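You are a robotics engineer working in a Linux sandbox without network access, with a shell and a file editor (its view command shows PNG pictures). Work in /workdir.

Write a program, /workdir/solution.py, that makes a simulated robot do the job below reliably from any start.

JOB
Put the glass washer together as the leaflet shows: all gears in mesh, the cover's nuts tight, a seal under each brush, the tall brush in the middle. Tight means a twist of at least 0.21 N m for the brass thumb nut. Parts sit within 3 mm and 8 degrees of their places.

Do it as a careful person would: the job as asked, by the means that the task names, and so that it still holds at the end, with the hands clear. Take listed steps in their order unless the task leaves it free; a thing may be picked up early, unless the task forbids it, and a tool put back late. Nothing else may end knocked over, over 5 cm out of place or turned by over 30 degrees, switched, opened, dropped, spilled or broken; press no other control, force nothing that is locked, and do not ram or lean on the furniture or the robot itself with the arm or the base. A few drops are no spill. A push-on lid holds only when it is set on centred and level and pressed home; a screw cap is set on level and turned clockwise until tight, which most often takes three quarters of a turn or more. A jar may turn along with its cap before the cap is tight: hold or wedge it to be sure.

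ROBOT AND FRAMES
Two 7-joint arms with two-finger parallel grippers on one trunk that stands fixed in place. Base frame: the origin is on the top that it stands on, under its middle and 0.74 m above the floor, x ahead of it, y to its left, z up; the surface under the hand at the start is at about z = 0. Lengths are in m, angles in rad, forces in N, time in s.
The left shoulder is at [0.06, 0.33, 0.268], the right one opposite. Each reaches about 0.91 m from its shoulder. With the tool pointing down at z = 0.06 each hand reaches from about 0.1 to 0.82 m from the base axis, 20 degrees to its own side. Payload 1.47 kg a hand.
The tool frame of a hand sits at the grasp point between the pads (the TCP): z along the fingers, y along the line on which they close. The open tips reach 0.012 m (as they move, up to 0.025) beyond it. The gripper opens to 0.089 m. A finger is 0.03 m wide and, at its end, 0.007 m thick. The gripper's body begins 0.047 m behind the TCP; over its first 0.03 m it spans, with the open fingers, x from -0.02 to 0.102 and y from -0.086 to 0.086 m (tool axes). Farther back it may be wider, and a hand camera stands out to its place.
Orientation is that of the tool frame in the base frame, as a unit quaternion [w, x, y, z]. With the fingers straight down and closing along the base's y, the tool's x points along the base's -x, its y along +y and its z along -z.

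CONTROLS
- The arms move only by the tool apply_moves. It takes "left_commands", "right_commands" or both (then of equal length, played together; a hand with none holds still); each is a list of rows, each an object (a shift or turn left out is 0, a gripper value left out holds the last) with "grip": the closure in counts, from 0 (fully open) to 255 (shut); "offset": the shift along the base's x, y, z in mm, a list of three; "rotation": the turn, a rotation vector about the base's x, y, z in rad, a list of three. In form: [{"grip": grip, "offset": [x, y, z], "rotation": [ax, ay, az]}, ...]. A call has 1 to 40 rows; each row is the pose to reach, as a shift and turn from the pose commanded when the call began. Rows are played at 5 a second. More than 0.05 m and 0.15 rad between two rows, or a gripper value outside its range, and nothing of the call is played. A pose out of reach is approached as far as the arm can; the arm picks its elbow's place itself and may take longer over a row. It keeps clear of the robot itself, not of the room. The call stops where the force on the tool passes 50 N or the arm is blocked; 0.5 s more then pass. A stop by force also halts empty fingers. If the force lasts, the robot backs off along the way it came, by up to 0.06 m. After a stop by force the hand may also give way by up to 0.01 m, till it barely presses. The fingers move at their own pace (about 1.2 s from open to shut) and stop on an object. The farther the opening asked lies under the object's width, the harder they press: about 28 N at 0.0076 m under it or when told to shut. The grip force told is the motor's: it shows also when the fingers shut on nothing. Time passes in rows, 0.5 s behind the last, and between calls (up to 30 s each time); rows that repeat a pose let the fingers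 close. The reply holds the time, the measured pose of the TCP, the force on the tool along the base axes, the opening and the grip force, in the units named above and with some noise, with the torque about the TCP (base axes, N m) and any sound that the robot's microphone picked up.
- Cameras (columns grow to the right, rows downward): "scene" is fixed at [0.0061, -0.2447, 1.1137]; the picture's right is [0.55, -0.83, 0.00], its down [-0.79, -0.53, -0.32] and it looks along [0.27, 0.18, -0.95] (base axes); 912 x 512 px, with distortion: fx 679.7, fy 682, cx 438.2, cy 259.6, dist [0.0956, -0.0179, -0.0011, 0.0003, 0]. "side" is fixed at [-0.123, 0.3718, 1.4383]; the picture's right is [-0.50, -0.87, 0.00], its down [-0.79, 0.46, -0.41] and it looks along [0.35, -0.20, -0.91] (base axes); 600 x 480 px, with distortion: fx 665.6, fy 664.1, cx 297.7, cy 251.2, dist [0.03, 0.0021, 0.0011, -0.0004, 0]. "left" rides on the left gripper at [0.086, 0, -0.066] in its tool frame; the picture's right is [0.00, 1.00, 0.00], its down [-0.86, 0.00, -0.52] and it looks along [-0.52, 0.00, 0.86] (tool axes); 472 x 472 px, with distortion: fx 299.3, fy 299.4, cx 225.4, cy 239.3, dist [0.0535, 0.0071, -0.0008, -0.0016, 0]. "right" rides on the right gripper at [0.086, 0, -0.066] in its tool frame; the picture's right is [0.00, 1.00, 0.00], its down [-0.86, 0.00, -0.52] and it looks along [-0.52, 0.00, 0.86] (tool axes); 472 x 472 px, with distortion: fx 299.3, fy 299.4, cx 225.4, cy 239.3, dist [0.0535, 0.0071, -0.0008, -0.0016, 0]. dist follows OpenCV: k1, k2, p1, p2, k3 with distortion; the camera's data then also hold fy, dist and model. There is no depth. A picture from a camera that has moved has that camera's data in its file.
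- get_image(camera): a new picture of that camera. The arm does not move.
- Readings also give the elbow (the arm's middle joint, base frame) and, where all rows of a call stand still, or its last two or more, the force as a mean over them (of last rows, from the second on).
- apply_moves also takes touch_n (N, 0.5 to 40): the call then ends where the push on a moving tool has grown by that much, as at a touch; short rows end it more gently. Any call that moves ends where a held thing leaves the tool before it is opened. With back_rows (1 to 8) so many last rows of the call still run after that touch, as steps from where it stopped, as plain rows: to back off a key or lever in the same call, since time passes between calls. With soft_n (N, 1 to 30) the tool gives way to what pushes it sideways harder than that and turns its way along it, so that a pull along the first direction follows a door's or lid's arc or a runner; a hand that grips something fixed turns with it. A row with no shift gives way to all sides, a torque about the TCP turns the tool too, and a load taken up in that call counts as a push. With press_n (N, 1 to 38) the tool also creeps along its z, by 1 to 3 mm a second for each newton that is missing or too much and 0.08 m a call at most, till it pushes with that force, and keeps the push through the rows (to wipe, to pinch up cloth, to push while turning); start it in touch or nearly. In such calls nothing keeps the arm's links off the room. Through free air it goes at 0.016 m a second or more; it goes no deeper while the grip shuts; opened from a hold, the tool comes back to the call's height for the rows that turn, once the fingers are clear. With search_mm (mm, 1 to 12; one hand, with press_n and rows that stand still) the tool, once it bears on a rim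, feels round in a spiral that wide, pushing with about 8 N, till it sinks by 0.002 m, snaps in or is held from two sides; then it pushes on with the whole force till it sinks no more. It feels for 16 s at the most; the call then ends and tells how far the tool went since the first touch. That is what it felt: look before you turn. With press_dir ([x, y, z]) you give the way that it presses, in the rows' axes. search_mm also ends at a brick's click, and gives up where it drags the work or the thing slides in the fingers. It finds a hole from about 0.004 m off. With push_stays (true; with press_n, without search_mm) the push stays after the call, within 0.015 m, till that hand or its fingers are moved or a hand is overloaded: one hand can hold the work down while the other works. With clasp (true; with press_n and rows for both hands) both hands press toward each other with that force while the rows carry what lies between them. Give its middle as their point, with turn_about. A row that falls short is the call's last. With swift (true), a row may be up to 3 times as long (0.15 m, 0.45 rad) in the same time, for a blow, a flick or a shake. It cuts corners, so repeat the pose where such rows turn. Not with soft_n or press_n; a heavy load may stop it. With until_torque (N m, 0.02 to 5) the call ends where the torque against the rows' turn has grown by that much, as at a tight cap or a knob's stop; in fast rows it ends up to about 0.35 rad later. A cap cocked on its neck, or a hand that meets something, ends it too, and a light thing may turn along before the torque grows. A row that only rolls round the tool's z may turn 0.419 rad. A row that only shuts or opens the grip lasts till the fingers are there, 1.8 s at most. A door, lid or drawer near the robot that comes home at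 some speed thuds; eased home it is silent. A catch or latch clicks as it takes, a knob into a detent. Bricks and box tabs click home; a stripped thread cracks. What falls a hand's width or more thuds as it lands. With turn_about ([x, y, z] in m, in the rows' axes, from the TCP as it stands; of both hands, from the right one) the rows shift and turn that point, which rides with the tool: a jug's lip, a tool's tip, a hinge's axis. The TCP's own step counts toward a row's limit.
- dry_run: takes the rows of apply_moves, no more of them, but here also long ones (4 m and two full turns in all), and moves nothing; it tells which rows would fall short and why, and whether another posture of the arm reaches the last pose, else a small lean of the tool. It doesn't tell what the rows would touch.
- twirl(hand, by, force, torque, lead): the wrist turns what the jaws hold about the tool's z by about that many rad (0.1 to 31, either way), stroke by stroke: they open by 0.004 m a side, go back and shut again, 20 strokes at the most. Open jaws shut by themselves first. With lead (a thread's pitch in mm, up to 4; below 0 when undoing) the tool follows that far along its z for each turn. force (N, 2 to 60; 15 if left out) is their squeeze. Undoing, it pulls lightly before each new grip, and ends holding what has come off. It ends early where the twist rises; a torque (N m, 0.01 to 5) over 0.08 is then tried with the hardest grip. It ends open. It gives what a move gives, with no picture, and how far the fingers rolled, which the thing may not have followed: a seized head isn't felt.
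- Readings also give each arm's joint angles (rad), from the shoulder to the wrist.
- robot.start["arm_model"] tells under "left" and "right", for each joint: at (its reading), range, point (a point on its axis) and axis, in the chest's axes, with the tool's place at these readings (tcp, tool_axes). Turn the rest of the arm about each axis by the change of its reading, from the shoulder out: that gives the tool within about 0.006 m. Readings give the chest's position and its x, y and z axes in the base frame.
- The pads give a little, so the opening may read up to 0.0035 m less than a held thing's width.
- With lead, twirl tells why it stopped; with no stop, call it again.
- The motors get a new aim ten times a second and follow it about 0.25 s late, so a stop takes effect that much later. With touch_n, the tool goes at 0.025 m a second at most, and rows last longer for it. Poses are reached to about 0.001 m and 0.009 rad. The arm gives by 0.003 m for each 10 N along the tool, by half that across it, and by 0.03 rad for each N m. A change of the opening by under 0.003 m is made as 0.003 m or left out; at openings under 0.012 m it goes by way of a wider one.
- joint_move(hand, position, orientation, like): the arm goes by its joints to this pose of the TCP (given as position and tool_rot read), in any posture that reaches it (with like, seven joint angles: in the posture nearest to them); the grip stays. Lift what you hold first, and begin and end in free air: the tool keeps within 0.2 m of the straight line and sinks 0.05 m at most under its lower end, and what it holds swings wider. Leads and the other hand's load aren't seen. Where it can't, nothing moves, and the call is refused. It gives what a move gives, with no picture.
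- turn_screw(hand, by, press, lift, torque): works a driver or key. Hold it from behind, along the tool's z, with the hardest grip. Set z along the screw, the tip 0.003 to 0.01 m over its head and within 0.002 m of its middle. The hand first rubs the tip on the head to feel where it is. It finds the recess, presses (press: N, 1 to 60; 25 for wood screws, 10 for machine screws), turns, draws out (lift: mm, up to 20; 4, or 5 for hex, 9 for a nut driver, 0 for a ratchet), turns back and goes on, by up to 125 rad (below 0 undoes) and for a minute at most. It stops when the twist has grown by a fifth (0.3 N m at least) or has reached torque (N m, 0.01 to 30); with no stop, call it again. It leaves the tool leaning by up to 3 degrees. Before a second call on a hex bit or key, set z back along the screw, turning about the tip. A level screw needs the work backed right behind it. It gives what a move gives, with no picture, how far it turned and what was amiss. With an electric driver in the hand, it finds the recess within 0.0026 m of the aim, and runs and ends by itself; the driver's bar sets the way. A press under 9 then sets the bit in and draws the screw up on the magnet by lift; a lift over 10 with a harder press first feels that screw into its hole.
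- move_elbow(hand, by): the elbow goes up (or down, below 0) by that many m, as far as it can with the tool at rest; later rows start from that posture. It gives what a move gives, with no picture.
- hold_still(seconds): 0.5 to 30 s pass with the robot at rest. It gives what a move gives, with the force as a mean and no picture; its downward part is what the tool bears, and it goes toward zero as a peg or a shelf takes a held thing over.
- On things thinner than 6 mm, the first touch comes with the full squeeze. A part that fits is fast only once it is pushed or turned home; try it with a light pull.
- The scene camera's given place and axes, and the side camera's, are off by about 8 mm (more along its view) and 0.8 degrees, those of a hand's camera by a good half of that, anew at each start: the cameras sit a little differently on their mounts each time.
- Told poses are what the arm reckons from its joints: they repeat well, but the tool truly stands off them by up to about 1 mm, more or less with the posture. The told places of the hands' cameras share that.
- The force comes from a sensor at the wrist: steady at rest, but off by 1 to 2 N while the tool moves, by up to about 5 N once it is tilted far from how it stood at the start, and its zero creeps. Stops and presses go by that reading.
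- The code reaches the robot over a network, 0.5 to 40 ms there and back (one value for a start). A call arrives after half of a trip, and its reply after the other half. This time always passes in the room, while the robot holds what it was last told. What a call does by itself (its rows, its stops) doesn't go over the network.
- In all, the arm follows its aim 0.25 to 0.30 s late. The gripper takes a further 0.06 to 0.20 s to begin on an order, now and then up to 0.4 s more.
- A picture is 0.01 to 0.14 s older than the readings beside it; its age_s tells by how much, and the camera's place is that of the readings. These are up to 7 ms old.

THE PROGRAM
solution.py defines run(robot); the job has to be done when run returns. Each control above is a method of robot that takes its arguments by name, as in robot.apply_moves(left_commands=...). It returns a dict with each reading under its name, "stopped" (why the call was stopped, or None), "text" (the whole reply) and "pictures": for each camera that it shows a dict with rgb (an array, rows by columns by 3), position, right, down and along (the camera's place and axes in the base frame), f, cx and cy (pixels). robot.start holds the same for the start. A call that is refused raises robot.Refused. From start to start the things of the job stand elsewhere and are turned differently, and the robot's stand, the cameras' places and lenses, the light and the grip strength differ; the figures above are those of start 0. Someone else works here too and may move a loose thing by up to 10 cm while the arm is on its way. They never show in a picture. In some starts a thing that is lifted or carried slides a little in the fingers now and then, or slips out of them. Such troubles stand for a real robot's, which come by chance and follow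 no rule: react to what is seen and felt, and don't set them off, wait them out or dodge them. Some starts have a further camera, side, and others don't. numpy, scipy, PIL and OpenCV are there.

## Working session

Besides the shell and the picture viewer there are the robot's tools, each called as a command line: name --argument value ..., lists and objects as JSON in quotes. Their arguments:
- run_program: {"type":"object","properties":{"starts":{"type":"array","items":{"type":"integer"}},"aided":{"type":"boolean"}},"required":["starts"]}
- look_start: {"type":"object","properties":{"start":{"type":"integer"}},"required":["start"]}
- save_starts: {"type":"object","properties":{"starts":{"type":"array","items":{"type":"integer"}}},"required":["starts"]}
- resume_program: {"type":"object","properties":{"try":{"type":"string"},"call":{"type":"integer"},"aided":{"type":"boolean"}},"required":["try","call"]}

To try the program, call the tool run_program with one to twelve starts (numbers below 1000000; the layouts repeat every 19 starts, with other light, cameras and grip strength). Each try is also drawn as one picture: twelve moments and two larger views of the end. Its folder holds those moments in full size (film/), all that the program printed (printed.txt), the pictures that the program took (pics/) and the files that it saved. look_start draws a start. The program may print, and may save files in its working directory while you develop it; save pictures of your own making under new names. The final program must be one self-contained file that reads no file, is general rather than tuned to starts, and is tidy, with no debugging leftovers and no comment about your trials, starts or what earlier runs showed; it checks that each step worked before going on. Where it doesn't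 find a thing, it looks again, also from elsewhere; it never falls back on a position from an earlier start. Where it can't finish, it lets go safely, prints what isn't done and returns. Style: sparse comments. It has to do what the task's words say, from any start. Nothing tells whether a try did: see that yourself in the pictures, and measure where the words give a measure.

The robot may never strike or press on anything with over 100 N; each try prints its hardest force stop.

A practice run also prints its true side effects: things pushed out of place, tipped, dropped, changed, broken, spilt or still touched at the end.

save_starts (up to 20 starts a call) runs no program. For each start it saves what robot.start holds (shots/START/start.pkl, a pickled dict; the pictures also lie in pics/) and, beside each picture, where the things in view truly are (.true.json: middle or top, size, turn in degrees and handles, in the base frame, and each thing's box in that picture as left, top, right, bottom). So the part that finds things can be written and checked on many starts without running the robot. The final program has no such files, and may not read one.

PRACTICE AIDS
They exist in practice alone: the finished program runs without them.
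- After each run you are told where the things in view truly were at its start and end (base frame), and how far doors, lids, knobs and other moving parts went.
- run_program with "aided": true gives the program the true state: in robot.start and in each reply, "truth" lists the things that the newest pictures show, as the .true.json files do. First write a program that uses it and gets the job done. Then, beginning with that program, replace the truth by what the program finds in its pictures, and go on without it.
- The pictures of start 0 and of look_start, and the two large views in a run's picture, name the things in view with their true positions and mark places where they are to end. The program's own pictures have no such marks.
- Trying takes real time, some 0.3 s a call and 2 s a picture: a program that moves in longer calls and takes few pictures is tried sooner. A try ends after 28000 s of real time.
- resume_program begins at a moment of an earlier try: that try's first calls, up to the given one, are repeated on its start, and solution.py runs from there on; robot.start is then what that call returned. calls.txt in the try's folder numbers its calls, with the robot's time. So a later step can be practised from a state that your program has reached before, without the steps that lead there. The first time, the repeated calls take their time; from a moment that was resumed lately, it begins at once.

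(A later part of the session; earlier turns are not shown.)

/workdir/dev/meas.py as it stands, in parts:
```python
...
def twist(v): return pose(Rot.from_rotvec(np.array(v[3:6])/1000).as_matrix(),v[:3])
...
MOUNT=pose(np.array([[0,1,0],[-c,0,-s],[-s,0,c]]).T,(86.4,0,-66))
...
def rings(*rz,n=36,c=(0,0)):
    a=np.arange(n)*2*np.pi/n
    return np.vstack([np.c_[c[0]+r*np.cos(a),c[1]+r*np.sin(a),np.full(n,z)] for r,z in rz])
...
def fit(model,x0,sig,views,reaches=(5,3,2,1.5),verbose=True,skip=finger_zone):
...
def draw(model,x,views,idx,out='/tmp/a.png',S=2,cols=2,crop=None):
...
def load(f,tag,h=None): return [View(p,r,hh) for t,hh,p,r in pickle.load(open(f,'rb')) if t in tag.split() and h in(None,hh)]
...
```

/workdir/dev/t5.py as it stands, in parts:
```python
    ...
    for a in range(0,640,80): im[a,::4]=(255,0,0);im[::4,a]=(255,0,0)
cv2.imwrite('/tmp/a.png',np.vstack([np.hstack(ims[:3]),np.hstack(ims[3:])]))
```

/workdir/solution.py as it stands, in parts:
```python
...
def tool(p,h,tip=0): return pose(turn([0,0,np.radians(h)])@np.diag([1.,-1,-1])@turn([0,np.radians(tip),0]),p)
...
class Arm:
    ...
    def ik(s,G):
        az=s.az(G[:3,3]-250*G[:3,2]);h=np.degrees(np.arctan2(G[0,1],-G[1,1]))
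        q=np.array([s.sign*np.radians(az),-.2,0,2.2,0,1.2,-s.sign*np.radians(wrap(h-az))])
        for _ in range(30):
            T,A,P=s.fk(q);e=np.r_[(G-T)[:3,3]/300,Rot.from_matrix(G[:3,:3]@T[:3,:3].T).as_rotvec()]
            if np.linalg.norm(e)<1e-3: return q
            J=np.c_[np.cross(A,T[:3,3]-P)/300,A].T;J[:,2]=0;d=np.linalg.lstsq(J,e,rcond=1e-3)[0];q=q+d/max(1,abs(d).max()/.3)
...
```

run_program --starts '[0]'

```text
start 0: the program ran to its end; ended at 616 s after 286 calls; force stops 0; side effects: none; picture: runs/006_start0/film.png
truly, at the start (base frame, m): glass washer base middle [0.28, 0.054, 0.044], turned 173.0 degrees; gear cover middle [0.386, 0.338, 0.016], turned -85.0 degrees; orange drive pinion middle [0.319, -0.383, 0.013], turned -92.0 degrees; white brush gear middle [0.234, -0.194, 0.048], turned -92.0 degrees; shaft seal middle [0.394, -0.182, 0.01], turned -92.0 degrees; short brush middle [0.219, 0.416, 0.06], turned -85.0 degrees; white brush gear middle [0.232, -0.287, 0.048], turned -92.0 degrees; shaft seal middle [0.393, -0.237, 0.01], turned -92.0 degrees; short brush middle [0.227, 0.324, 0.06], turned -85.0 degrees; white brush gear middle [0.229, -0.38, 0.048], turned -92.0 degrees; shaft seal middle [0.392, -0.292, 0.01], turned -92.0 degrees; short brush middle [0.235, 0.233, 0.06], turned -85.0 degrees; white brush gear middle [0.324, -0.197, 0.048], turned -92.0 degrees; shaft seal middle [0.39, -0.347, 0.01], turned -92.0 degrees; short brush middle [0.464, -0.194, 0.06], turned -92.0 degrees; white brush gear middle [0.322, -0.29, 0.048], turned -92.0 degrees
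truly, at the end (base frame, m): glass washer base middle [0.28, 0.054, 0.044], turned 173.0 degrees; gear cover middle [0.281, 0.053, 0.079], turned -97.0 degrees; orange drive pinion middle [0.187, 0.024, 0.058], turned 129.0 degrees; white brush gear middle [0.316, 0.008, 0.093], turned -143.0 degrees; shaft seal middle [0.235, 0.018, 0.126], turned -16.0 degrees; short brush middle [0.247, 0.097, 0.188], turned -92.0 degrees; white brush gear middle [0.326, 0.09, 0.093], turned -52.0 degrees; shaft seal middle [0.277, 0.055, 0.135], turned -77.0 degrees; short brush middle [0.326, 0.09, 0.138], turned -92.0 degrees; white brush gear middle [0.245, 0.099, 0.093], turned 35.0 degrees; shaft seal middle [0.317, 0.008, 0.126], turned -152.0 degrees; short brush middle [0.318, 0.005, 0.186], turned -92.0 degrees; white brush gear middle [0.235, 0.018, 0.093], turned -51.0 degrees; shaft seal middle [0.326, 0.09, 0.078], turned -75.0 degrees; short brush middle [0.237, 0.022, 0.186], turned -54.0 degrees; white brush gear middle [0.281, 0.054, 0.093], turned -96.0 degrees
 
 jm 1.1s [-0.3  -0.51  0.  ] [ 3.99 -0.24 -5.91] dq 0.03 
l 560.9 ready [-0.    0.19 -0.8 ][-1.63  6.11  6.07] [315.7   8.6 254.7] gap 22.0 27.9 F [ 0.2 -0.2 -0.1] [ 0.03  0.03 -0.01] q3 -0.024  
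l 563.6 insert want 200.0 [ 3.6  -4.51 59.8 ][-10.47  -7.38  -1.92] [319.3   3.9 247.8] gap 22.0 27.7 F [ 0.3 -0.3  0.4] [0.09 0.09 0.01] q3 -0.016  the force on the tool changed by as much as was asked; the  {'stopped in row 11 (left hand)': "the force on the tool changed by as much as was asked; the commanded pose now lies on the row's line, as far along as the tool got"}
l 564.7 rel [ 0.   0.1 -0.1][0. 0. 0.] [319.3   4.  247.7] gap 29.5 0.0 F [ 0.5 -0.4  0.2] [0.07 0.08 0.  ] q3 -0.016  
 jm 1.8s [-0.4  0.  -0.9] [-2.  0.  4.] dq 0.00 
l 574.2 grip brush [0. 0. 0.][0. 0. 0.] [226.7 323.7 121.6] gap 22.0 27.8 F [0.  0.  0.6] [-0.03 -0.01  0.  ] q3 0.003  
l 576.2 lift [ 0.2  0.2 -0.4][-8.  6. -4.] [227.2 324.2 171.6] gap 22.0 27.5 F [-0.3 -0.5 -0.2] [ 0.09 -0.04  0.  ] q3 -0.005  
 jm 2.4s [-0.13  1.    0.9 ] [-3.99  0.24  4.07] dq 0.03 
l 582.8 ready [-0.03 -0.4   0.5 ][-4.12 -1.75  4.07] [325.6  89.1 256. ] gap 22.0 27.5 F [ 0.1 -0.8 -0.4] [0.12 0.03 0.  ] q3 0.031  
l 588.2 insert want 200.0 [ 2.67 -2.2  11.6 ][  3.26 -12.22  -5.91] [328.3  87.3 199.6] gap 22.0 27.6 F [-3.1  2.8 21.5] [0.24 0.13 0.01] q3 0.049  
l 590.4 rel [0.1 0.  0.1][ 2.   -0.13  0.01] [328.4  87.3 199.7] gap 29.5 0.1 F [-0.4 -0.2  0.1] [ 0.04 -0.05  0.  ] q3 0.051  
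 jm 2.1s [-0.9  0.1  0. ] [ 0. -4.  0.] dq 0.01 
l 600.2 grip brush [0. 0. 0.][0. 0. 0.] [219.2 416.  121.7] gap 22.0 28.1 F [ 0.  -0.2  0.1] [ 0.02 -0.01  0.  ] q3 -0.021  
l 602.2 lift [0.6 0.2 0.4][-2.  2. -0.] [219.6 416.2 172.4] gap 22.0 27.8 F [-0.1 -0.4 -0.5] [ 0.08 -0.01  0.  ] q3 -0.009  
 jm 2.4s [-0.34 -0.53 -0.2 ] [0.   0.   0.08] dq 0.04 
l 608.1 ready [ 0.86 -0.43  0.9 ][-2.24 -3.87  0.08] [245.4  99.  256.4] gap 22.0 28.1 F [ 0.5 -0.8  2.2] [-0.03 -0.01  0.  ] q3 0.033  
l 610.6 insert want 200.0 [ 2.86 -2.93 61.  ][-4.6  -9.74  2.08] [247.4  96.5 249. ] gap 22.0 27.9 F [-0.7  1.   1. ] [0.1  0.13 0.01] q3 0.044  the force on the tool changed by as much as was asked; the  {'stopped in row 10 (left hand)': "the force on the tool changed by as much as was asked; the commanded pose now lies on the row's line, as far along as the tool got"}
l 611.9 rel [ 0.2 -0.6  0. ][-8.35 -5.51 -0.03] [247.6  95.9 249. ] gap 29.5 0.0 F [ 0.4 -0.6  0. ] [0.1  0.06 0.  ] q3 0.042  
 jm 1.7s [ 0.1  0.7 -0.5] [0. 2. 2.] dq 0.00
```

```bash
cd /workdir && sed "s/{'stopped in row.*//; s/the force on the tool changed by as much as was asked; the/TOUCH/" runs/006_start0/printed.txt | grep -v -e " rel " -e " lift " -e "^left" -e "^right" -e "^chest" | cut -c1-420 | head -120
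```

```text
 jm 3.6s [-0.6  0.2 -0.2] [ 2.39 -1.22 -1.52] dq 0.01 
 jm 7.6s [0.  0.4 0.5] [ 3.9  -3.17  0.87] dq 0.01 
 jm 3.8s [-0.6  0.  -0.4] [-0.24  4.47 -3.14] dq 0.02 
r 18.6 grip pinion [0.  0.  0.1][0. 0. 0.] [ 318.9 -382.5   30.5] gap 46.4 27.5 F [ 0.3 -0.3  0.4] [0.05 0.05 0.  ] q3 -0.016  
 jm 5.1s [-0.72  0.16 -0.1 ] [0.   0.   2.08] dq 0.07 
r 29.5 ready [ 0.48 -0.34  0.  ][ 2.   -0.12 -7.9 ] [187.3  23.9  95.5] gap 46.4 26.9 F [-0.1 -0.2  0.1] [ 0.02 -0.02  0.  ] q3 0.091  
r 31.9 insert want 76.7 [-0.02  0.06  4.  ][-0.   -0.    2.08] [186.8  24.3  75.6] gap 46.4 27.2 F [-0.2 -0.3  0.7] [-0.04 -0.02  0.01] q3 0.096  TOUCH  
 jm 1.6s [-0.1 -0.6 -0.4] [ 3.96 -2.07  0.91] dq 0.02 
r 43.1 grip gear [0.  0.1 0. ][0. 0. 0.] [ 323.5 -197.2   79.8] gap 14.0 27.9 F [0.1 0.3 0.1] [-0.01  0.01  0.  ] q3 0.038  
 jm 2.3s [ 0.19 -0.74  0.4 ] [-0.59 -4.43 -3.28] dq 0.04 
r 51.8 ready [0.39 0.26 0.2 ][-3.78 -1.3  -1.39] [235.   18.6 158.7] gap 14.0 27.5 F [ 0.1 -0.1 -0.5] [0.02 0.   0.  ] q3 0.054  
r 55.0 insert want 125.0 [ 0.09 -0.14  4.9 ][2.48 5.08 9.37] [234.7  18.2 124.8] gap 14.0 27.7 F [-0.1 -0.5  0.4] [ 0.03 -0.01  0.  ] q3 0.058 : TOUCH 
 jm 1.8s [-0.3 -0.9 -0.8] [0.03 2.   0.91] dq 0.00 
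r 65.7 grip gear [ 0.  -0.1  0.1][ 5.86 -8.1  -0.01] [ 322.6 -289.4   80.7] gap 14.0 27.3 F [0.2 0.  0.4] [-0.01  0.01  0.  ] q3 0.005  
 jm 2.6s [ 0.88 -1.22  0.  ] [-0.12 -2.    0.08] dq 0.07 
r 74.5 ready [-0.32 -0.12  0.5 ][-0.12 -2.    0.08] [279.8  53.8 159. ] gap 14.0 28.1 F [ 0.  -0.2 -0.4] [0.03 0.   0.  ] q3 0.084  
r 78.0 insert want 125.0 [ 0.88 -0.22  5.5 ][2.36 5.87 0.08] [281.   53.7 125.4] gap 14.0 27.7 F [ 0.8 -0.4  0.7] [ 0.05 -0.07 -0.01] q3 0.087 : TOUCH 
 jm 1.8s [-0.3  0.   0.4] [ 5.96 -2.1  -1.09] dq 0.03 
r 88.8 grip gear [0.  0.1 0. ][0. 0. 0.] [ 234.2 -194.9   80.4] gap 14.0 27.9 F [0.  0.3 0. ] [-0.01 -0.01  0.01] q3 0.044  
 jm 2.1s [0.2  0.39 0.1 ] [4.47 0.04 0.85] dq 0.01 
r 96.3 ready [ 0.2  -0.01  0.  ][ 0.92 -2.67  0.85] [315.9   8.4 158.5] gap 14.0 27.4 F [-0.1 -0.2 -0.3] [ 0.01 -0.01 -0.01] q3 0.019  
r 99.7 insert want 125.0 [ 0.5  -0.11  4.9 ][ 0.92 -2.67  0.85] [316.2   8.3 124.8] gap 14.0 28.1 F [-0.1 -0.3  0.5] [-0.04  0.04  0.02] q3 0.024 : TOUCH 
 jm 2.5s [ 0.3 -0.2  0.4] [ 3.96 -2.07  0.91] dq 0.01 
r 111.4 grip gear [ 0.   0.  -0.1][0. 0. 0.] [ 231.8 -287.2   79.5] gap 14.0 27.9 F [ 0.  -0.3  0.2] [ 0.   -0.01  0.01] q3 -0.857  
 jm 3.1s [ 0.07 -0.9   0.1 ] [-1.89 -0.65  1.15] dq 0.03 
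r 121.0 ready [ 0.17 -0.7   0.  ][-1.89 -0.65 -1.39] [325.8  88.8 158.5] gap 14.0 28.0 F [ 0.1 -0.1 -0.3] [0.   0.01 0.  ] q3 -0.016  
r 124.4 insert want 125.0 [-0.03  0.1   4.3 ][ 5.02  3.84 -1.39] [325.6  89.6 124.2] gap 14.0 27.9 F [ 0.1 -0.2  0.5] [-0.08 -0.01 -0.01] q3 -0.009 : TOUCH 
 jm 2.2s [0.3 0.  0.7] [-0.03 -2.    2.91] dq 0.01 
r 135.8 grip gear [0. 0. 0.][-2.    0.03 -0.  ] [ 229.6 -380.5   80. ] gap 14.0 27.7 F [ 0.2 -0.2 -0.1] [0.04 0.02 0.01] q3 -0.888  
 jm 2.5s [-0.04  0.47 -0.4 ] [-1.8   0.88  2.65] dq 0.04 
r 144.1 ready [-0.04  0.27  0.5 ][4.47 0.04 0.85] [244.5  99.7 159. ] gap 14.0 28.3 F [ 0.  -0.2 -0.5] [0.03 0.01 0.  ] q3 0.054  
r 147.6 insert want 125.0 [-0.14  0.37  5.  ][ 1.8  -0.88 -8.1 ] [244.4  99.8 124.9] gap 14.0 28.0 F [-0.9 -0.1  0.6] [0.09 0.03 0.  ] q3 0.061 : TOUCH 
 jm 2.0s [-0.4 -1.  -0.5] [ 0. -2. -2.] dq 0.00 
 jm 2.5s [ 0.5  0.3 -0.3] [2.83 0.12 0.77] dq 0.02 
l 162.2 grip cover [-0.2  0.3  0.2][-1.23 -4.3  -2.82] [386.  338.7  35.4] gap 38.2 27.9 F [-0.1 -0.3  1.4] [ 0.04  0.21 -0.03] q3 -0.033  
 jm 1.8s [-0.52 -0.72  0.2 ] [1.5  1.33 1.49] dq 0.00 
l 169.5 ready [-0.12  0.98  0.3 ][-7.32 -3.81 -6.98] [280.   54.9 169.3] gap 38.2 27.9 F [-0.6 -0.4 -2. ] [ 0.06 -0.1   0.01] q3 -0.003  
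l 175.4 insert want 98.5 [ 0.78 -0.12  4.9 ][-1.33  1.5   1.49] [280.9  53.8  98.3] gap 38.2 27.9 F [ 0.   0.1 -1.5] [ 0.   -0.01  0.02] q3 0.007  TOUCH  
 jm 2.0s [ 0.2  0.4 -0.1] [-2. -2.  0.] dq 0.00 
 jm 1.9s [ 0.4  0.7 -0.4] [-2.66 -0.97  1.71] dq 0.04 
r 189.7 grip nut [ 0.   0.3 -0.1][-5.55  7.01 -7.13] [ 462.7 -265.3   33.6] gap 28.1 28.0 F [-0.3 -0.5  0. ] [ 0.03 -0.04  0.  ] q3 0.033  
 jm 2.7s [0.09 0.38 0.1 ] [ 2.48 -5.82 -2.31] dq 0.05 
r 198.1 ready [0.49 0.18 0.2 ][-2.65  3.    6.16] [382.7  41.6 119.8] gap 28.1 27.8 F [-0.4 -0.3 -0.5] [ 0.03 -0.07  0.01] q3 0.056  
r 199.9 insert want 101.6 [ 0.39  0.38 10.4 ][-2.65  3.    6.16] [382.6  41.8 107.8] gap 28.1 27.6 F [ 0.2 -0.2  0.5] [ 0.01 -0.01 -0.01] q3 0.058  TOUCH  
r 266.0 twirl [382.8  41.1 104.6] gap 42.1 0.0 F [-0.1 -0.1  0. ] [-0.01 -0.02  0.  ] q3 -1.033  {'fingers rolled': 19.722, 'strokes': 7}
None [ 1.82  0.45 -1.03  2.1   0.52  0.88  3.06]
time: 266.0
fingers rolled: 19.722
strokes: 7
r 328.8 twirl [383.2  42.5 101.5] gap 42.1 0.0 F [0.2 0.1 0.1] [-0.03  0.03  0.  ] q3 -1.038  {'fingers rolled': 15.708, 'strokes': 6}
None [ 1.82  0.47 -1.04  2.09  0.54  0.88  3.06]
r 354.0 twirl [382.7  41.1  99.8] gap 40.0 0.0 F [ 0.1 -0.3 -0.1] [0.02 0.01 0.  ] q3 -0.565  the torque asked for {'fingers rolled': 2.548, 'strokes': 3}
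the twist at the wrist rose to the torque asked for [ 1.4   0.29 -0.56  2.12  0.23  0.79  1.92]
 jm 3.7s [-0.6  0.4  0.3] [1.88 0.68 4.19] dq 0.00 
r 365.6 grip nut [ 0.  -0.1  0.1][-1.88 -0.68 -0.  ] [ 460.8 -314.    34.1] gap 28.1 27.6 F [ 0.5 -0.6  0.8] [0.01 0.02 0.  ] q3 0.0  
 jm 2.3s [-0.73 -0.02 -0.4 ] [ 2.82 -0.17  0.51] dq 0.05 
r 373.4 ready [ 0.07  0.18 -0.2 ][-2.82  0.17  0.51] [178.1  66.6 119.4] gap 28.1 27.8 F [ 0.1 -0.2 -0.1] [0.03 0.01 0.  ] q3 0.066  
r 374.5 insert want 101.6 [ 0.07  0.18 19.6 ][-2.82  0.17  0.51] [178.1  66.6 117. ] gap 28.1 27.7 F [-0.1 -0.8  0.8] [0.03 0.   0.  ] q3 0.068  TOUCH  
r 395.1 twirl [177.9  67.3 113.9] gap 0.0 21.8 F [-0.2 -0.4  0.1] [ 0.05 -0.03  0.  ] q3 0.202  {'fingers rolled': 2.793, 'strokes': 2}
the grip shut on nothing [ 1.08 -0.    0.2   2.4   0.    0.75 -0.51]
time: 395.1
fingers rolled: 2.793
strokes: 2
stopped: the grip shut on nothing
 jm 2.5s [ 0.3 -0.1  0.2] [ 1.88 -0.68  2.13] dq 0.01 
r 405.9 grip seal [0.2 0.1 0.4][-0.68 -1.88 -0.  ] [ 394.6 -181.2   33. ] gap 14.4 27.9 F [ 0.4 -0.2  1. ] [ 0.03  0.01 -0.01] q3 0.005  
 jm 1.6s [-0.21  0.96  0.1 ] [ 0.65 -1.89  0.5 ] dq 0.05 
r 412.8 ready [-0.41 -0.24 -0.8 ][0.  0.  0.5] [234.2  18.1 164.7] gap 14.4 28.4 F [-0.1 -0.2  0.1] [ 0.02 -0.02  0.  ] q3 0.052  
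r 414.2 insert want 100.0 [ 0.29  0.66 68.6 ][ 0.65 -1.89  0.5 ] [234.9  19.  162.6] gap 14.0 27.8 F [ 0.2 -0.1  0. ] [ 0.    0.02 -0.01] q3 0.054  TOUCH  
 jm 1.8s [ 0.2 -0.2 -0.4] [-1.62  2.32 -0.63] dq 0.02 
r 425.4 grip seal [ 0.1 -0.1  0.5][0.35 1.97 0.  ] [ 393.2 -236.7   32.3] gap 13.3 27.6 F [-0.3  0.2  0.3] [-0.04 -0.03  0.  ] q3 -0.005  
 jm 2.4s [ 0.08 -0.72  0.8 ] [-2.12 -1.87 -3.91] dq 0.07 
r 433.8 ready [-0.52 -0.22 -0.1 ][-4.11 -1.75 -3.91] [279.6  53.7 165.4] gap 13.3 28.1 F [-0.1 -0.1  0. ] [ 0.01 -0.01 -0.01] q3 0.075  
r 435.5 insert want 116.0 [ 0.38  0.38 54.8 ][-3.99  0.24 -3.91] [280.5  54.3 161.8] gap 13.7 27.6 F [-0.4 -1.   0.7] [ 0.01 -0.01  0.  ] q3 0.079  TOUCH  
 jm 2.0s [ 0.3 -0.3 -0.6] [ 2. -2. -6.] dq 0.01 
r 446.6 grip seal [0.1 0.1 0.5][ 0. -2.  0.] [ 391.6 -291.6   33. ] gap 21.2 2.9 F [ 0.1 -0.1  1.4] [0.03 0.02 0.  ] q3 0.01  
 jm 2.7s [0.4  0.29 0.3 ] [ 0.    0.   -1.83] dq 0.03 
r 454.5 ready [-0.1  -0.81 -1.  ][ 0.88  1.8  -1.83] [315.6   7.6 164.5] gap 21.2 3.1 F [-0.3 -0.1 -0.1] [ 0.   -0.06  0.  ] q3 0.03  
r 459.4 insert want 100.0 [ 0.3   0.19 10.6 ][-7.15 -0.97  2.65] [316.    8.6  98.6] gap 19.4 0.1 F [-0.4 -0.7 -0.2] [ 0.09 -0.06  0.  ] q3 0.04 : the held thing left the tool; the commanded pose is now th 
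 jm 3.3s [-0.5  0.5 -0.2] [ 4.34 -1.09  1.22] dq 0.01 
r 472.6 grip seal [0.  0.1 0.5][0. 0. 0.] [ 389.4 -346.9   32.4] gap 19.1 4.3 F [-0.1  0.3  0.4] [-0.03  0.01 -0.01] q3 -0.016  
 jm 2.6s [ 0.87 -0.9   0.2 ] [-0.65  1.89  1.15] dq 0.04 
r 481.3 ready [-0.13 -0.5   0.2 ][-1.24 -2.54  1.15] [325.5  89.  165.7] gap 18.7 4.9 F [ 0.1 -0.2 -0.2] [ 0.01  0.01 -0.01] q3 0.044  
r 487.5 insert want 100.0 [ 1.07  1.5  11.6 ][ 0.65 -1.89  1.15] [326.7  91.   98.1] gap 23.0 17.2 F [-4.  -8.5 21.3] [-0.2   0.14  0.01] q3 0.051  
 jm 2.4s [ 0.   0.  -0.1] [-3.69 -1.53  0.49] dq 0.02 
r 500.1 grip seal [0.  0.  0.6][0. 0. 0.] [ 388.5 -402.5   32.2] gap 14.4 27.6 F [-0.6 -0.2  2.3] [ 0.04 -0.05  0.  ] q3 -0.033  
 jm 3.0s [ 0.66 -0.43 -0.2 ] [ 0.    0.   -1.83] dq 0.18 
r 509.1 ready [-0.14 -0.73  0.6 ][ 0.    0.   -1.83] [244.4  98.7 166.1] gap 14.4 28.1 F [-0.3 -0.2 -0.2] [ 0.02 -0.06 -0.01] q3 0.19  
r 515.3 insert want 100.0 [-1.74  2.27 11.7 ][4.47 0.04 7.12] [242.8 101.7  98.2] gap 14.0 27.9 F [ -9.2 -10.2  24.5] [ 0.4  -0.24 -0.01] q3 0.199  
 jm 2.3s [ 0.3 -0.4 -0.1] [4. 2. 0.] dq 0.03 
r 528.0 grip brush [ 0.   0.  -0.1][-2.  0. -0.] [ 464.2 -194.2  122.6] gap 22.0 27.9 F [-0.3 -0.1  0. ] [-0.02 -0.06  0.  ] q3 -0.017  
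 jm 2.3s [ 0.79 -0.24  0.2 ] [-2.54  1.24 -3.28] dq 0.04 
r 536.3 ready [-0.21 -0.04  2.3 ][ 1.89  0.65 -3.28] [234.4  18.3 257.8] gap 22.0 28.1 F [-0.2  0.7  2.7] [ 0.1  -0.06  0.  ] q3 0.044  
r 539.3 insert want 200.0 [ 3.59  5.46 59.2 ][ 13.42 -14.42  -3.28] [238.2  23.8 247.2] gap 22.0 27.4 F [-0.5 -0.4  0.2] [-0.07 -0.05 -0.01] q3 0.054 : TOUCH 
 jm 1.9s [ 0.2 -0.4 -0.1] [2. 2. 4.] dq 0.01 
 jm 1.3s [-0.4  0.1 -0.2] [ 0. -4. -2.] dq 0.02 
l 552.8 grip brush [ 0.1 -0.1  0. ][0. 0. 0.] [235.4 233.1 122.2] gap 22.0 27.8 F [ 0.2 -0.1  0.5] [0.05 0.01 0.  ] q3 0.037  
 jm 1.8s [ 0.44 -0.23  0.1 ] [ 2.  2. -4.] dq 0.02 
 jm 1.1s [-0.3  -0.51  0.  ] [ 3.99 -0.24 -5.91] dq 0.03 
l 560.9 ready [-0.    0.19 -0.8 ][-1.63  6.11  6.07] [315.7   8.6 254.7] gap 22.0 27.9 F [ 0.2 -0.2 -0.1] [ 0.03  0.03 -0.01] q3 -0.024  
l 563.6 insert want 200.0 [ 3.6  -4.51 59.8 ][-10.47  -7.38  -1.92] [319.3   3.9 247.8] gap 22.0 27.7 F [ 0.3 -0.3  0.4] [0.09 0.09 0.01] q3 -0.016  TOUCH  
 jm 1.8s [-0.4  0.  -0.9] [-2.  0.  4.] dq 0.00 
l 574.2 grip brush [0. 0. 0.][0. 0. 0.] [226.7 323.7 121.6] gap 22.0 27.8 F [0.  0.  0.6] [-0.03 -0.01  0.  ] q3 0.003  
 jm 2.4s [-0.13  1.    0.9 ] [-3.99  0.24  4.07] dq 0.03 
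l 582.8 ready [-0.03 -0.4   0.5 ][-4.12 -1.75  4.07] [325.6  89.1 256. ] gap 22.0 27.5 F [ 0.1 -0.8 -0.4] [0.12 0.03 0.  ] q3 0.031  
l 588.2 insert want 200.0 [ 2.67 -2.2  11.6 ][  3.26 -12.22  -5.91] [328.3  87.3 199.6] gap 22.0 27.6 F [-3.1  2.8 21.5] [0.24 0.13 0.01] q3 0.049  
 jm 2.1s [-0.9  0.1  0. ] [ 0. -4.  0.] dq 0.01 
l 600.2 grip brush [0. 0. 0.][0. 0. 0.] [219.2 416.  121.7] gap 22.0 28.1 F [ 0.  -0.2  0.1] [ 0.02 -0.01  0.  ] q3 -0.021  
 jm 2.4s [-0.34 -0.53 -0.2 ] [0.   0.   0.08] dq 0.04 
l 608.1 ready [ 0.86 -0.43  0.9 ][-2.24 -3.87  0.08] [245.4  99.  256.4] gap 22.0 28.1 F [ 0.5 -0.8  2.2] [-0.03 -0.01  0.  ] q3 0.033  
l 610.6 insert want 200.0 [ 2.86 -2.93 61.  ][-4.6  -9.74  2.08] [247.4  96.5 249. ] gap 22.0 27.9 F [-0.7  1.   1. ] [0.1  0.13 0.01] q3 0.044  TOUCH  
 jm 1.7s [ 0.1  0.7 -0.5] [0. 2. 2.] dq 0.00 
```

View /workdir/runs/006_start0/film.png

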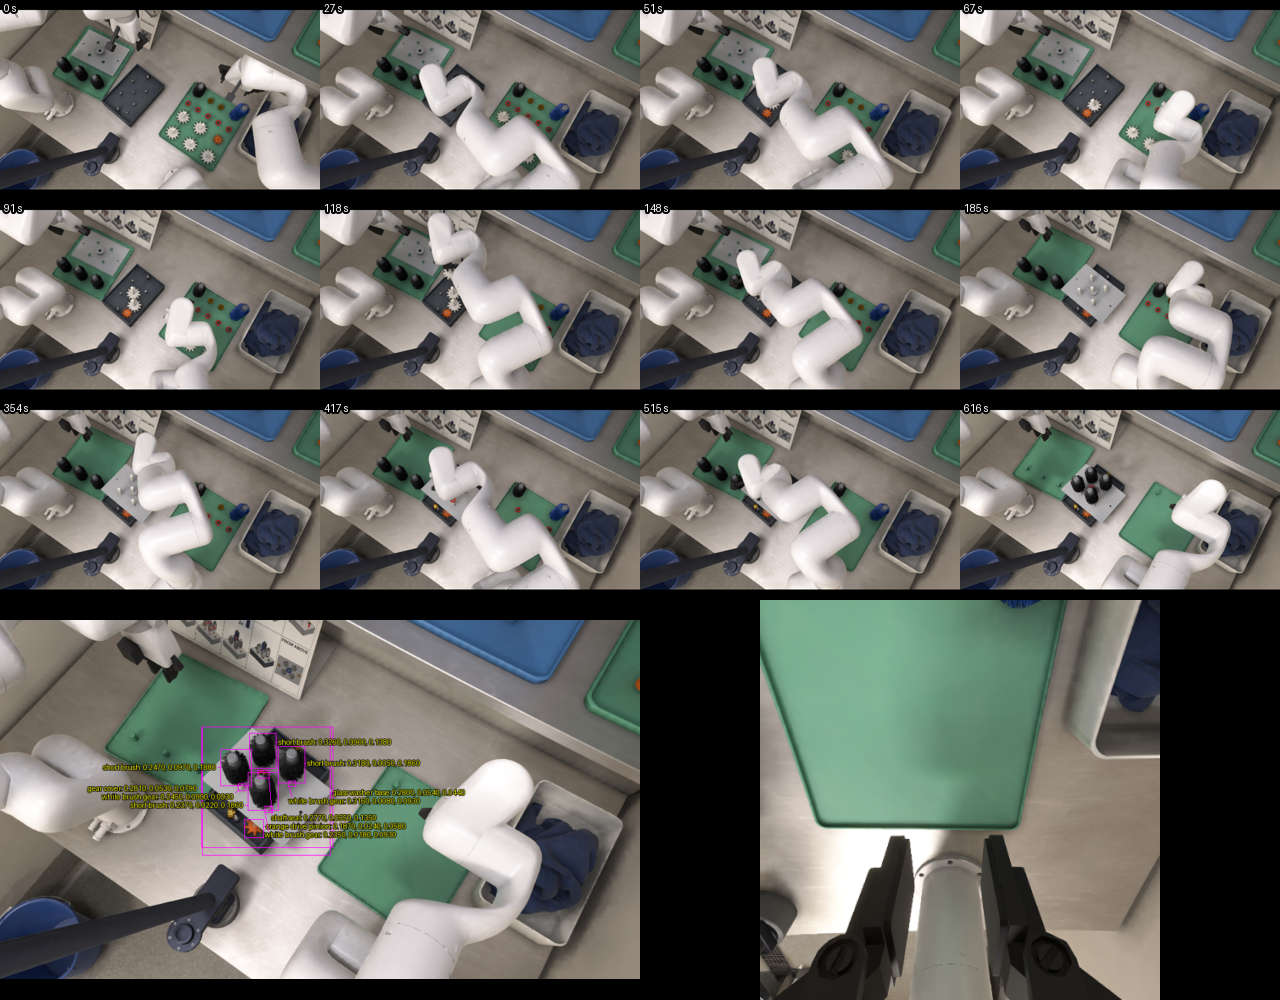

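```bash
cd /workdir && cat > dev/show.py <<'E'
import sys,pickle,cv2,numpy as np
# usage: show.py log.pkl cols scale i j k...   (no indices: list)
L=pickle.load(open(sys.argv[1],'rb'))
if len(sys.argv)<3: print(' '.join(f'{i}:{e[0]}' for i,e in enumerate(L)));sys.exit()
cols=int(sys.argv[2]);sc=float(sys.argv[3]);ims=[]
for i in sys.argv[4:]:
    e=L[int(i)];im=cv2.resize(e[2]['rgb'][::-1,::-1,::-1],None,fx=sc,fy=sc,interpolation=cv2.INTER_CUBIC if sc>1 else cv2.INTER_AREA)
    cv2.putText(im,f'{i} {e[0]}',(5,18),0,.6,(0,255,255),2);ims.append(im)
while len(ims)%cols: ims.append(ims[0]*0)
cv2.imwrite('/tmp/a.png',np.vstack([np.hstack(ims[i:i+cols]) for i in range(0,len(ims),cols)]))
E
python3 dev/show.py runs/006_start0/log.pkl; python3 dev/show.py runs/006_start0/log.pkl 4 0.85 0 1 13 14 19 20 22 23 24 26 27 29 30 31 32 38
```

```text
0:survey 1:survey 2:pregear 3:abovegear 4:aftergear 5:pregear 6:abovegear 7:aftergear 8:precover 9:abovecover 10:aftercover 11:cover 12:prenut 13:abovenut 14:twirl 15:twirl 16:twirl 17:afternut 18:prenut 19:abovenut 20:twirl 21:afternut 22:preseal 23:aboveseal 24:afterseal 25:preseal 26:aboveseal 27:afterseal 28:aboveseal 29:afterseal 30:prebrush 31:abovebrush 32:afterbrush 33:abovebrush 34:afterbrush 35:abovebrush 36:afterbrush 37:abovebrush 38:afterbrush
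```

View /tmp/a.png

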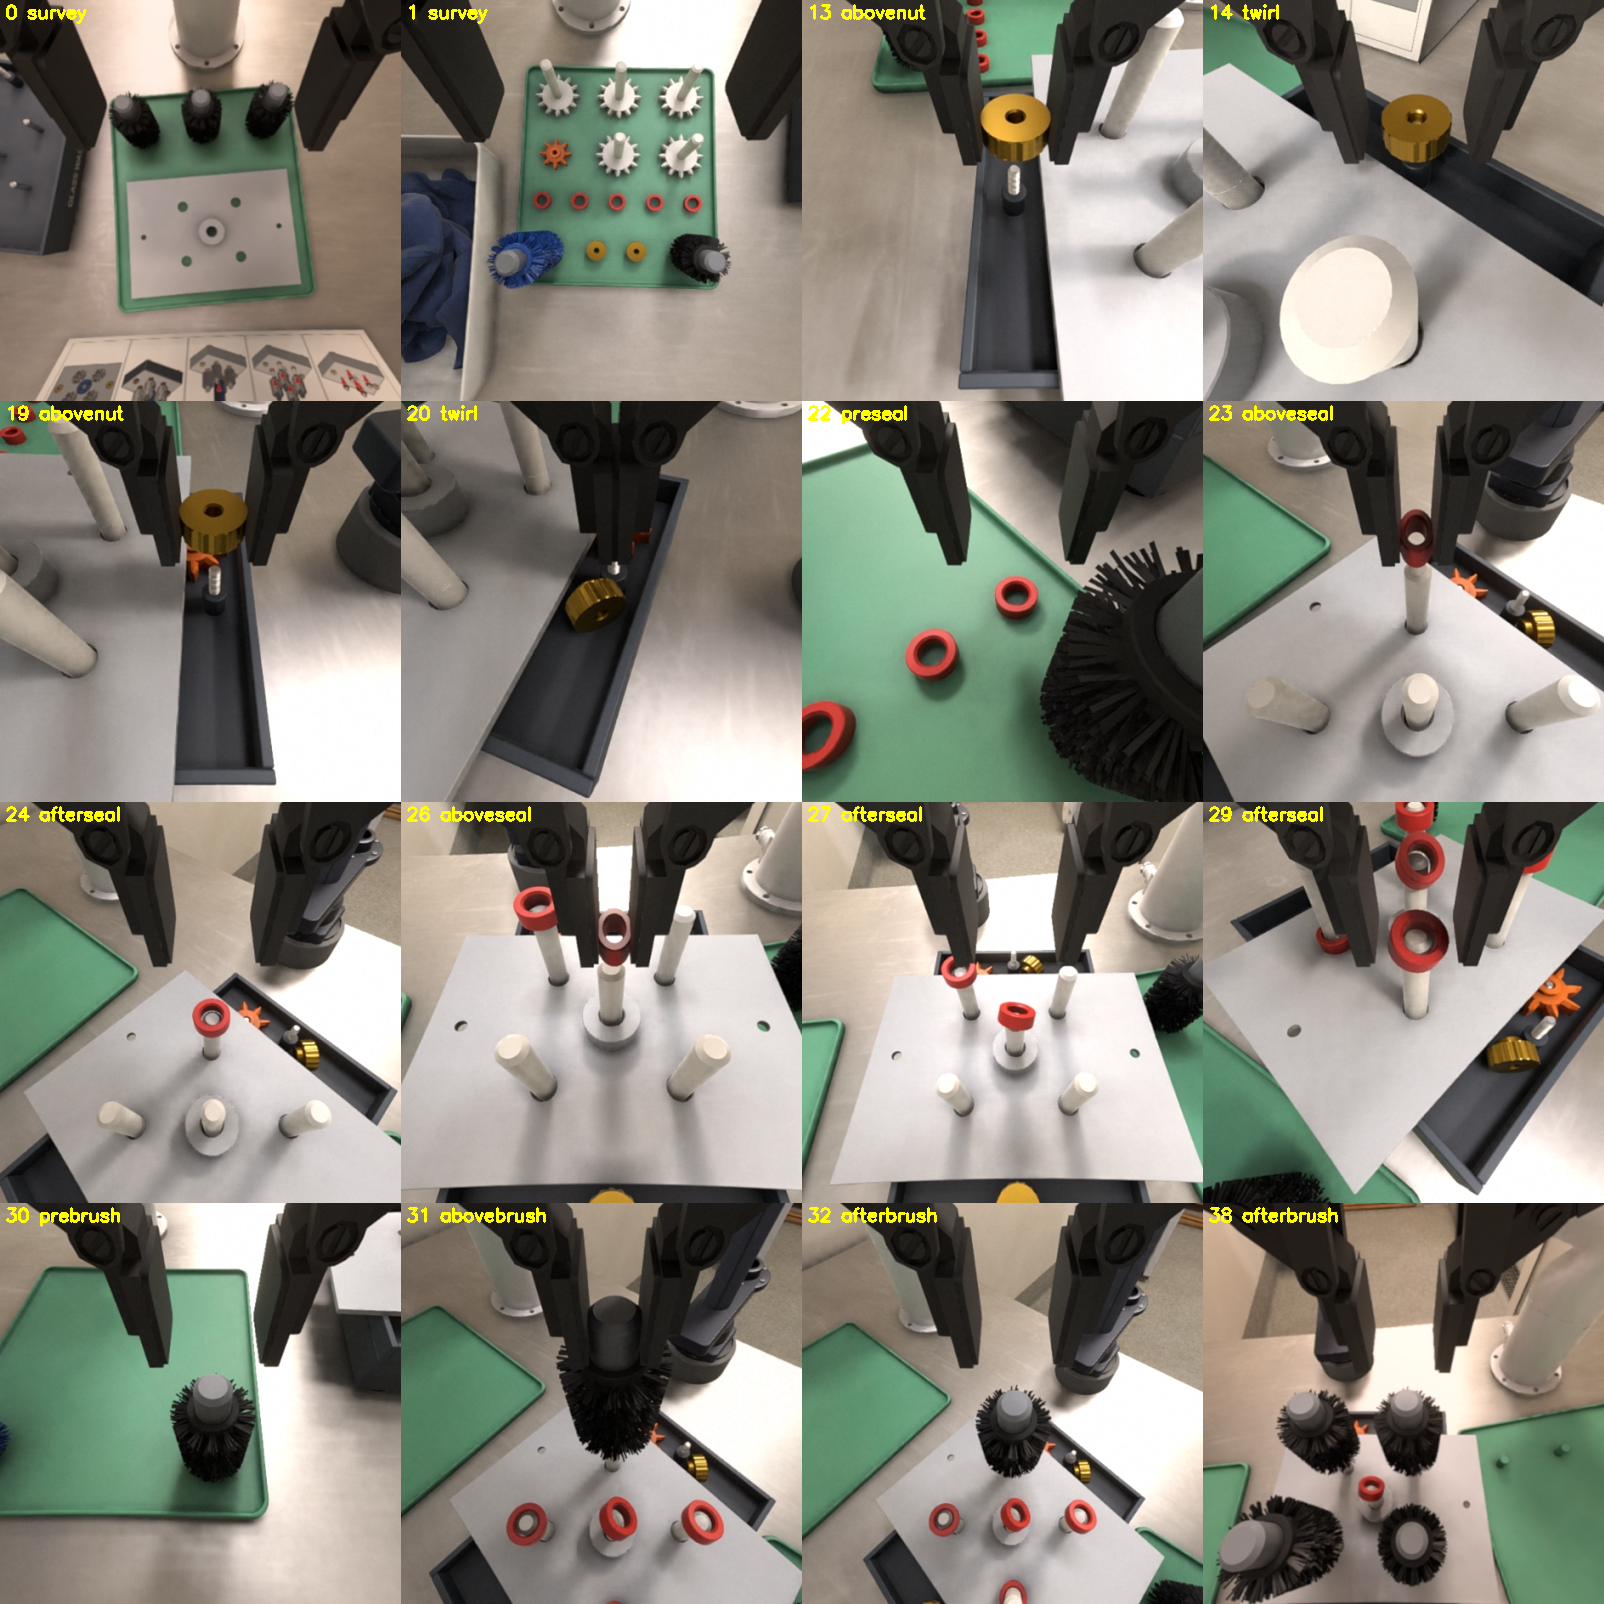

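```bash
cd /workdir && ls -la --time-style=full-iso solution.py runs/006_start0 | head; sed -n 85,125p runs/006_start0/calls.txt | tr '\n' ';'; cp solution.py dev/trial6.py
```

```text
-rw-r--r-- 1 agent agent 6646 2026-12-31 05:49:53.328632110 +0000 solution.py

runs/006_start0:
total 27032
drwxr-xr-x 4 agent agent     4096 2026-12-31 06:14:19.464452250 +0000 .
drwxr-xr-x 7 agent agent     4096 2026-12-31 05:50:10.985878516 +0000 ..
-rw-r--r-- 1 agent agent     6552 1970-01-01 00:00:00.000000000 +0000 calls.txt
drwxr-xr-x 2 agent agent     4096 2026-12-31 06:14:19.428452249 +0000 film
-rw-r--r-- 1 agent agent  1493370 1970-01-01 00:00:00.000000000 +0000 film.png
-rw-r--r-- 1 agent agent 26126888 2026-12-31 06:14:01.956451610 +0000 log.pkl
85 147.6 s apply_moves;86 148.9 s apply_moves;87 150.1 s apply_moves;88 150.1 s get_image;89 151.3 s apply_moves;90 153.3 s joint_move;91 154.2 s apply_moves;92 156.7 s joint_move;93 158.0 s apply_moves;94 158.1 s get_image;95 160.9 s apply_moves;96 162.2 s apply_moves;97 164.2 s apply_moves;98 165.5 s apply_moves;99 167.3 s joint_move;100 168.5 s apply_moves;101 168.5 s get_image;102 169.5 s apply_moves;103 175.4 s apply_moves;104 176.6 s apply_moves;105 177.7 s apply_moves;106 177.8 s get_image;107 179.1 s apply_moves;108 179.2 s get_image;109 181.1 s joint_move;110 182.0 s apply_moves;111 183.9 s joint_move;112 185.3 s apply_moves;113 185.3 s get_image;114 188.1 s apply_moves;115 189.7 s apply_moves;116 191.6 s apply_moves;117 193.0 s apply_moves;118 195.7 s joint_move;119 197.1 s apply_moves;120 197.1 s get_image;121 198.1 s apply_moves;122 199.9 s apply_moves;123 266.0 s twirl;124 266.0 s get_image;125 328.8 s twirl;
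```

```bash
cd /workdir
cat > /tmp/s.py <<'E'
import sys;sys.path.insert(0,'dev')
from meas import *
M=twist([1.6,1.26,13.1,-9.6,3.3,6.86])
for v in load('runs/006_start0/log.pkl','abovenut'):
    m=lambda x:[(MOUNT@M,[(rings((14,x[2]),c=x[:2]),'any'),(rings((3.3,x[2]),c=x[:2]),'dark')])]
    print(fit(m,[0,0,14],[3,3,.1],[v],reaches=(8,5,3,2,1.5),skip=noskip),fit(m,[0,0,14],[3,3,3],[v],reaches=(8,5,3,2,1.5),skip=noskip))
for v,c in zip(load('runs/006_start0/log.pkl','prenut')*2,[(462.2,-265.6),(461,-314),(461,-314),(462.2,-265.6)]):
    m=lambda x:[(v.tool@MOUNT@M,[(rings((14,x[2]),c=x[:2]),'red'),(rings((3.3,x[2]),c=x[:2]),'dark')])]
    print(fit(m,[*c,19.7],[3,3,.1],[v],reaches=(8,5,3,2,1.5),skip=noskip))
E
python3 /tmp/s.py
```

```text
n [152] mad [0.38]
n [152] mad [0.2]
[-2.28  0.02 14.1 ] [-2.92  0.01 14.71]
n [79] mad [0.73]
n [83] mad [0.79]
[ 3.38 -0.82 14.02] [ 1.06 -0.41 16.47]
n [131] mad [0.45]
[ 462.   -265.21   19.73]
n [25] mad [0.91]
[ 461.61 -310.89   19.7 ]
n [30] mad [0.55]
[ 462.87 -313.48   19.7 ]
n [1] mad [0.06]
[ 463.   -265.81   19.7 ]
```

```bash
cd /workdir && cat > /tmp/s.py <<'E'
import sys;sys.path.insert(0,'dev')
from meas import *
M=twist([1.6,1.26,13.1,-9.6,3.3,6.86])
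V=load('runs/006_start0/log.pkl','abovenut twirl')[:5]+load('runs/005_start0/log.pkl','gripnut')
m=lambda x:[(MOUNT@M,[(rings((14,x[2]),c=x[:2]),'any'),(rings((3.3,x[2]),c=x[:2]),'dark'),(rings((14,28.6),c=x[:2]),'any')])]*6
draw(m,[0,0,14],V,range(6),S=5,cols=3,crop=600)
E
python3 /tmp/s.py
```

```text
(no output)
```

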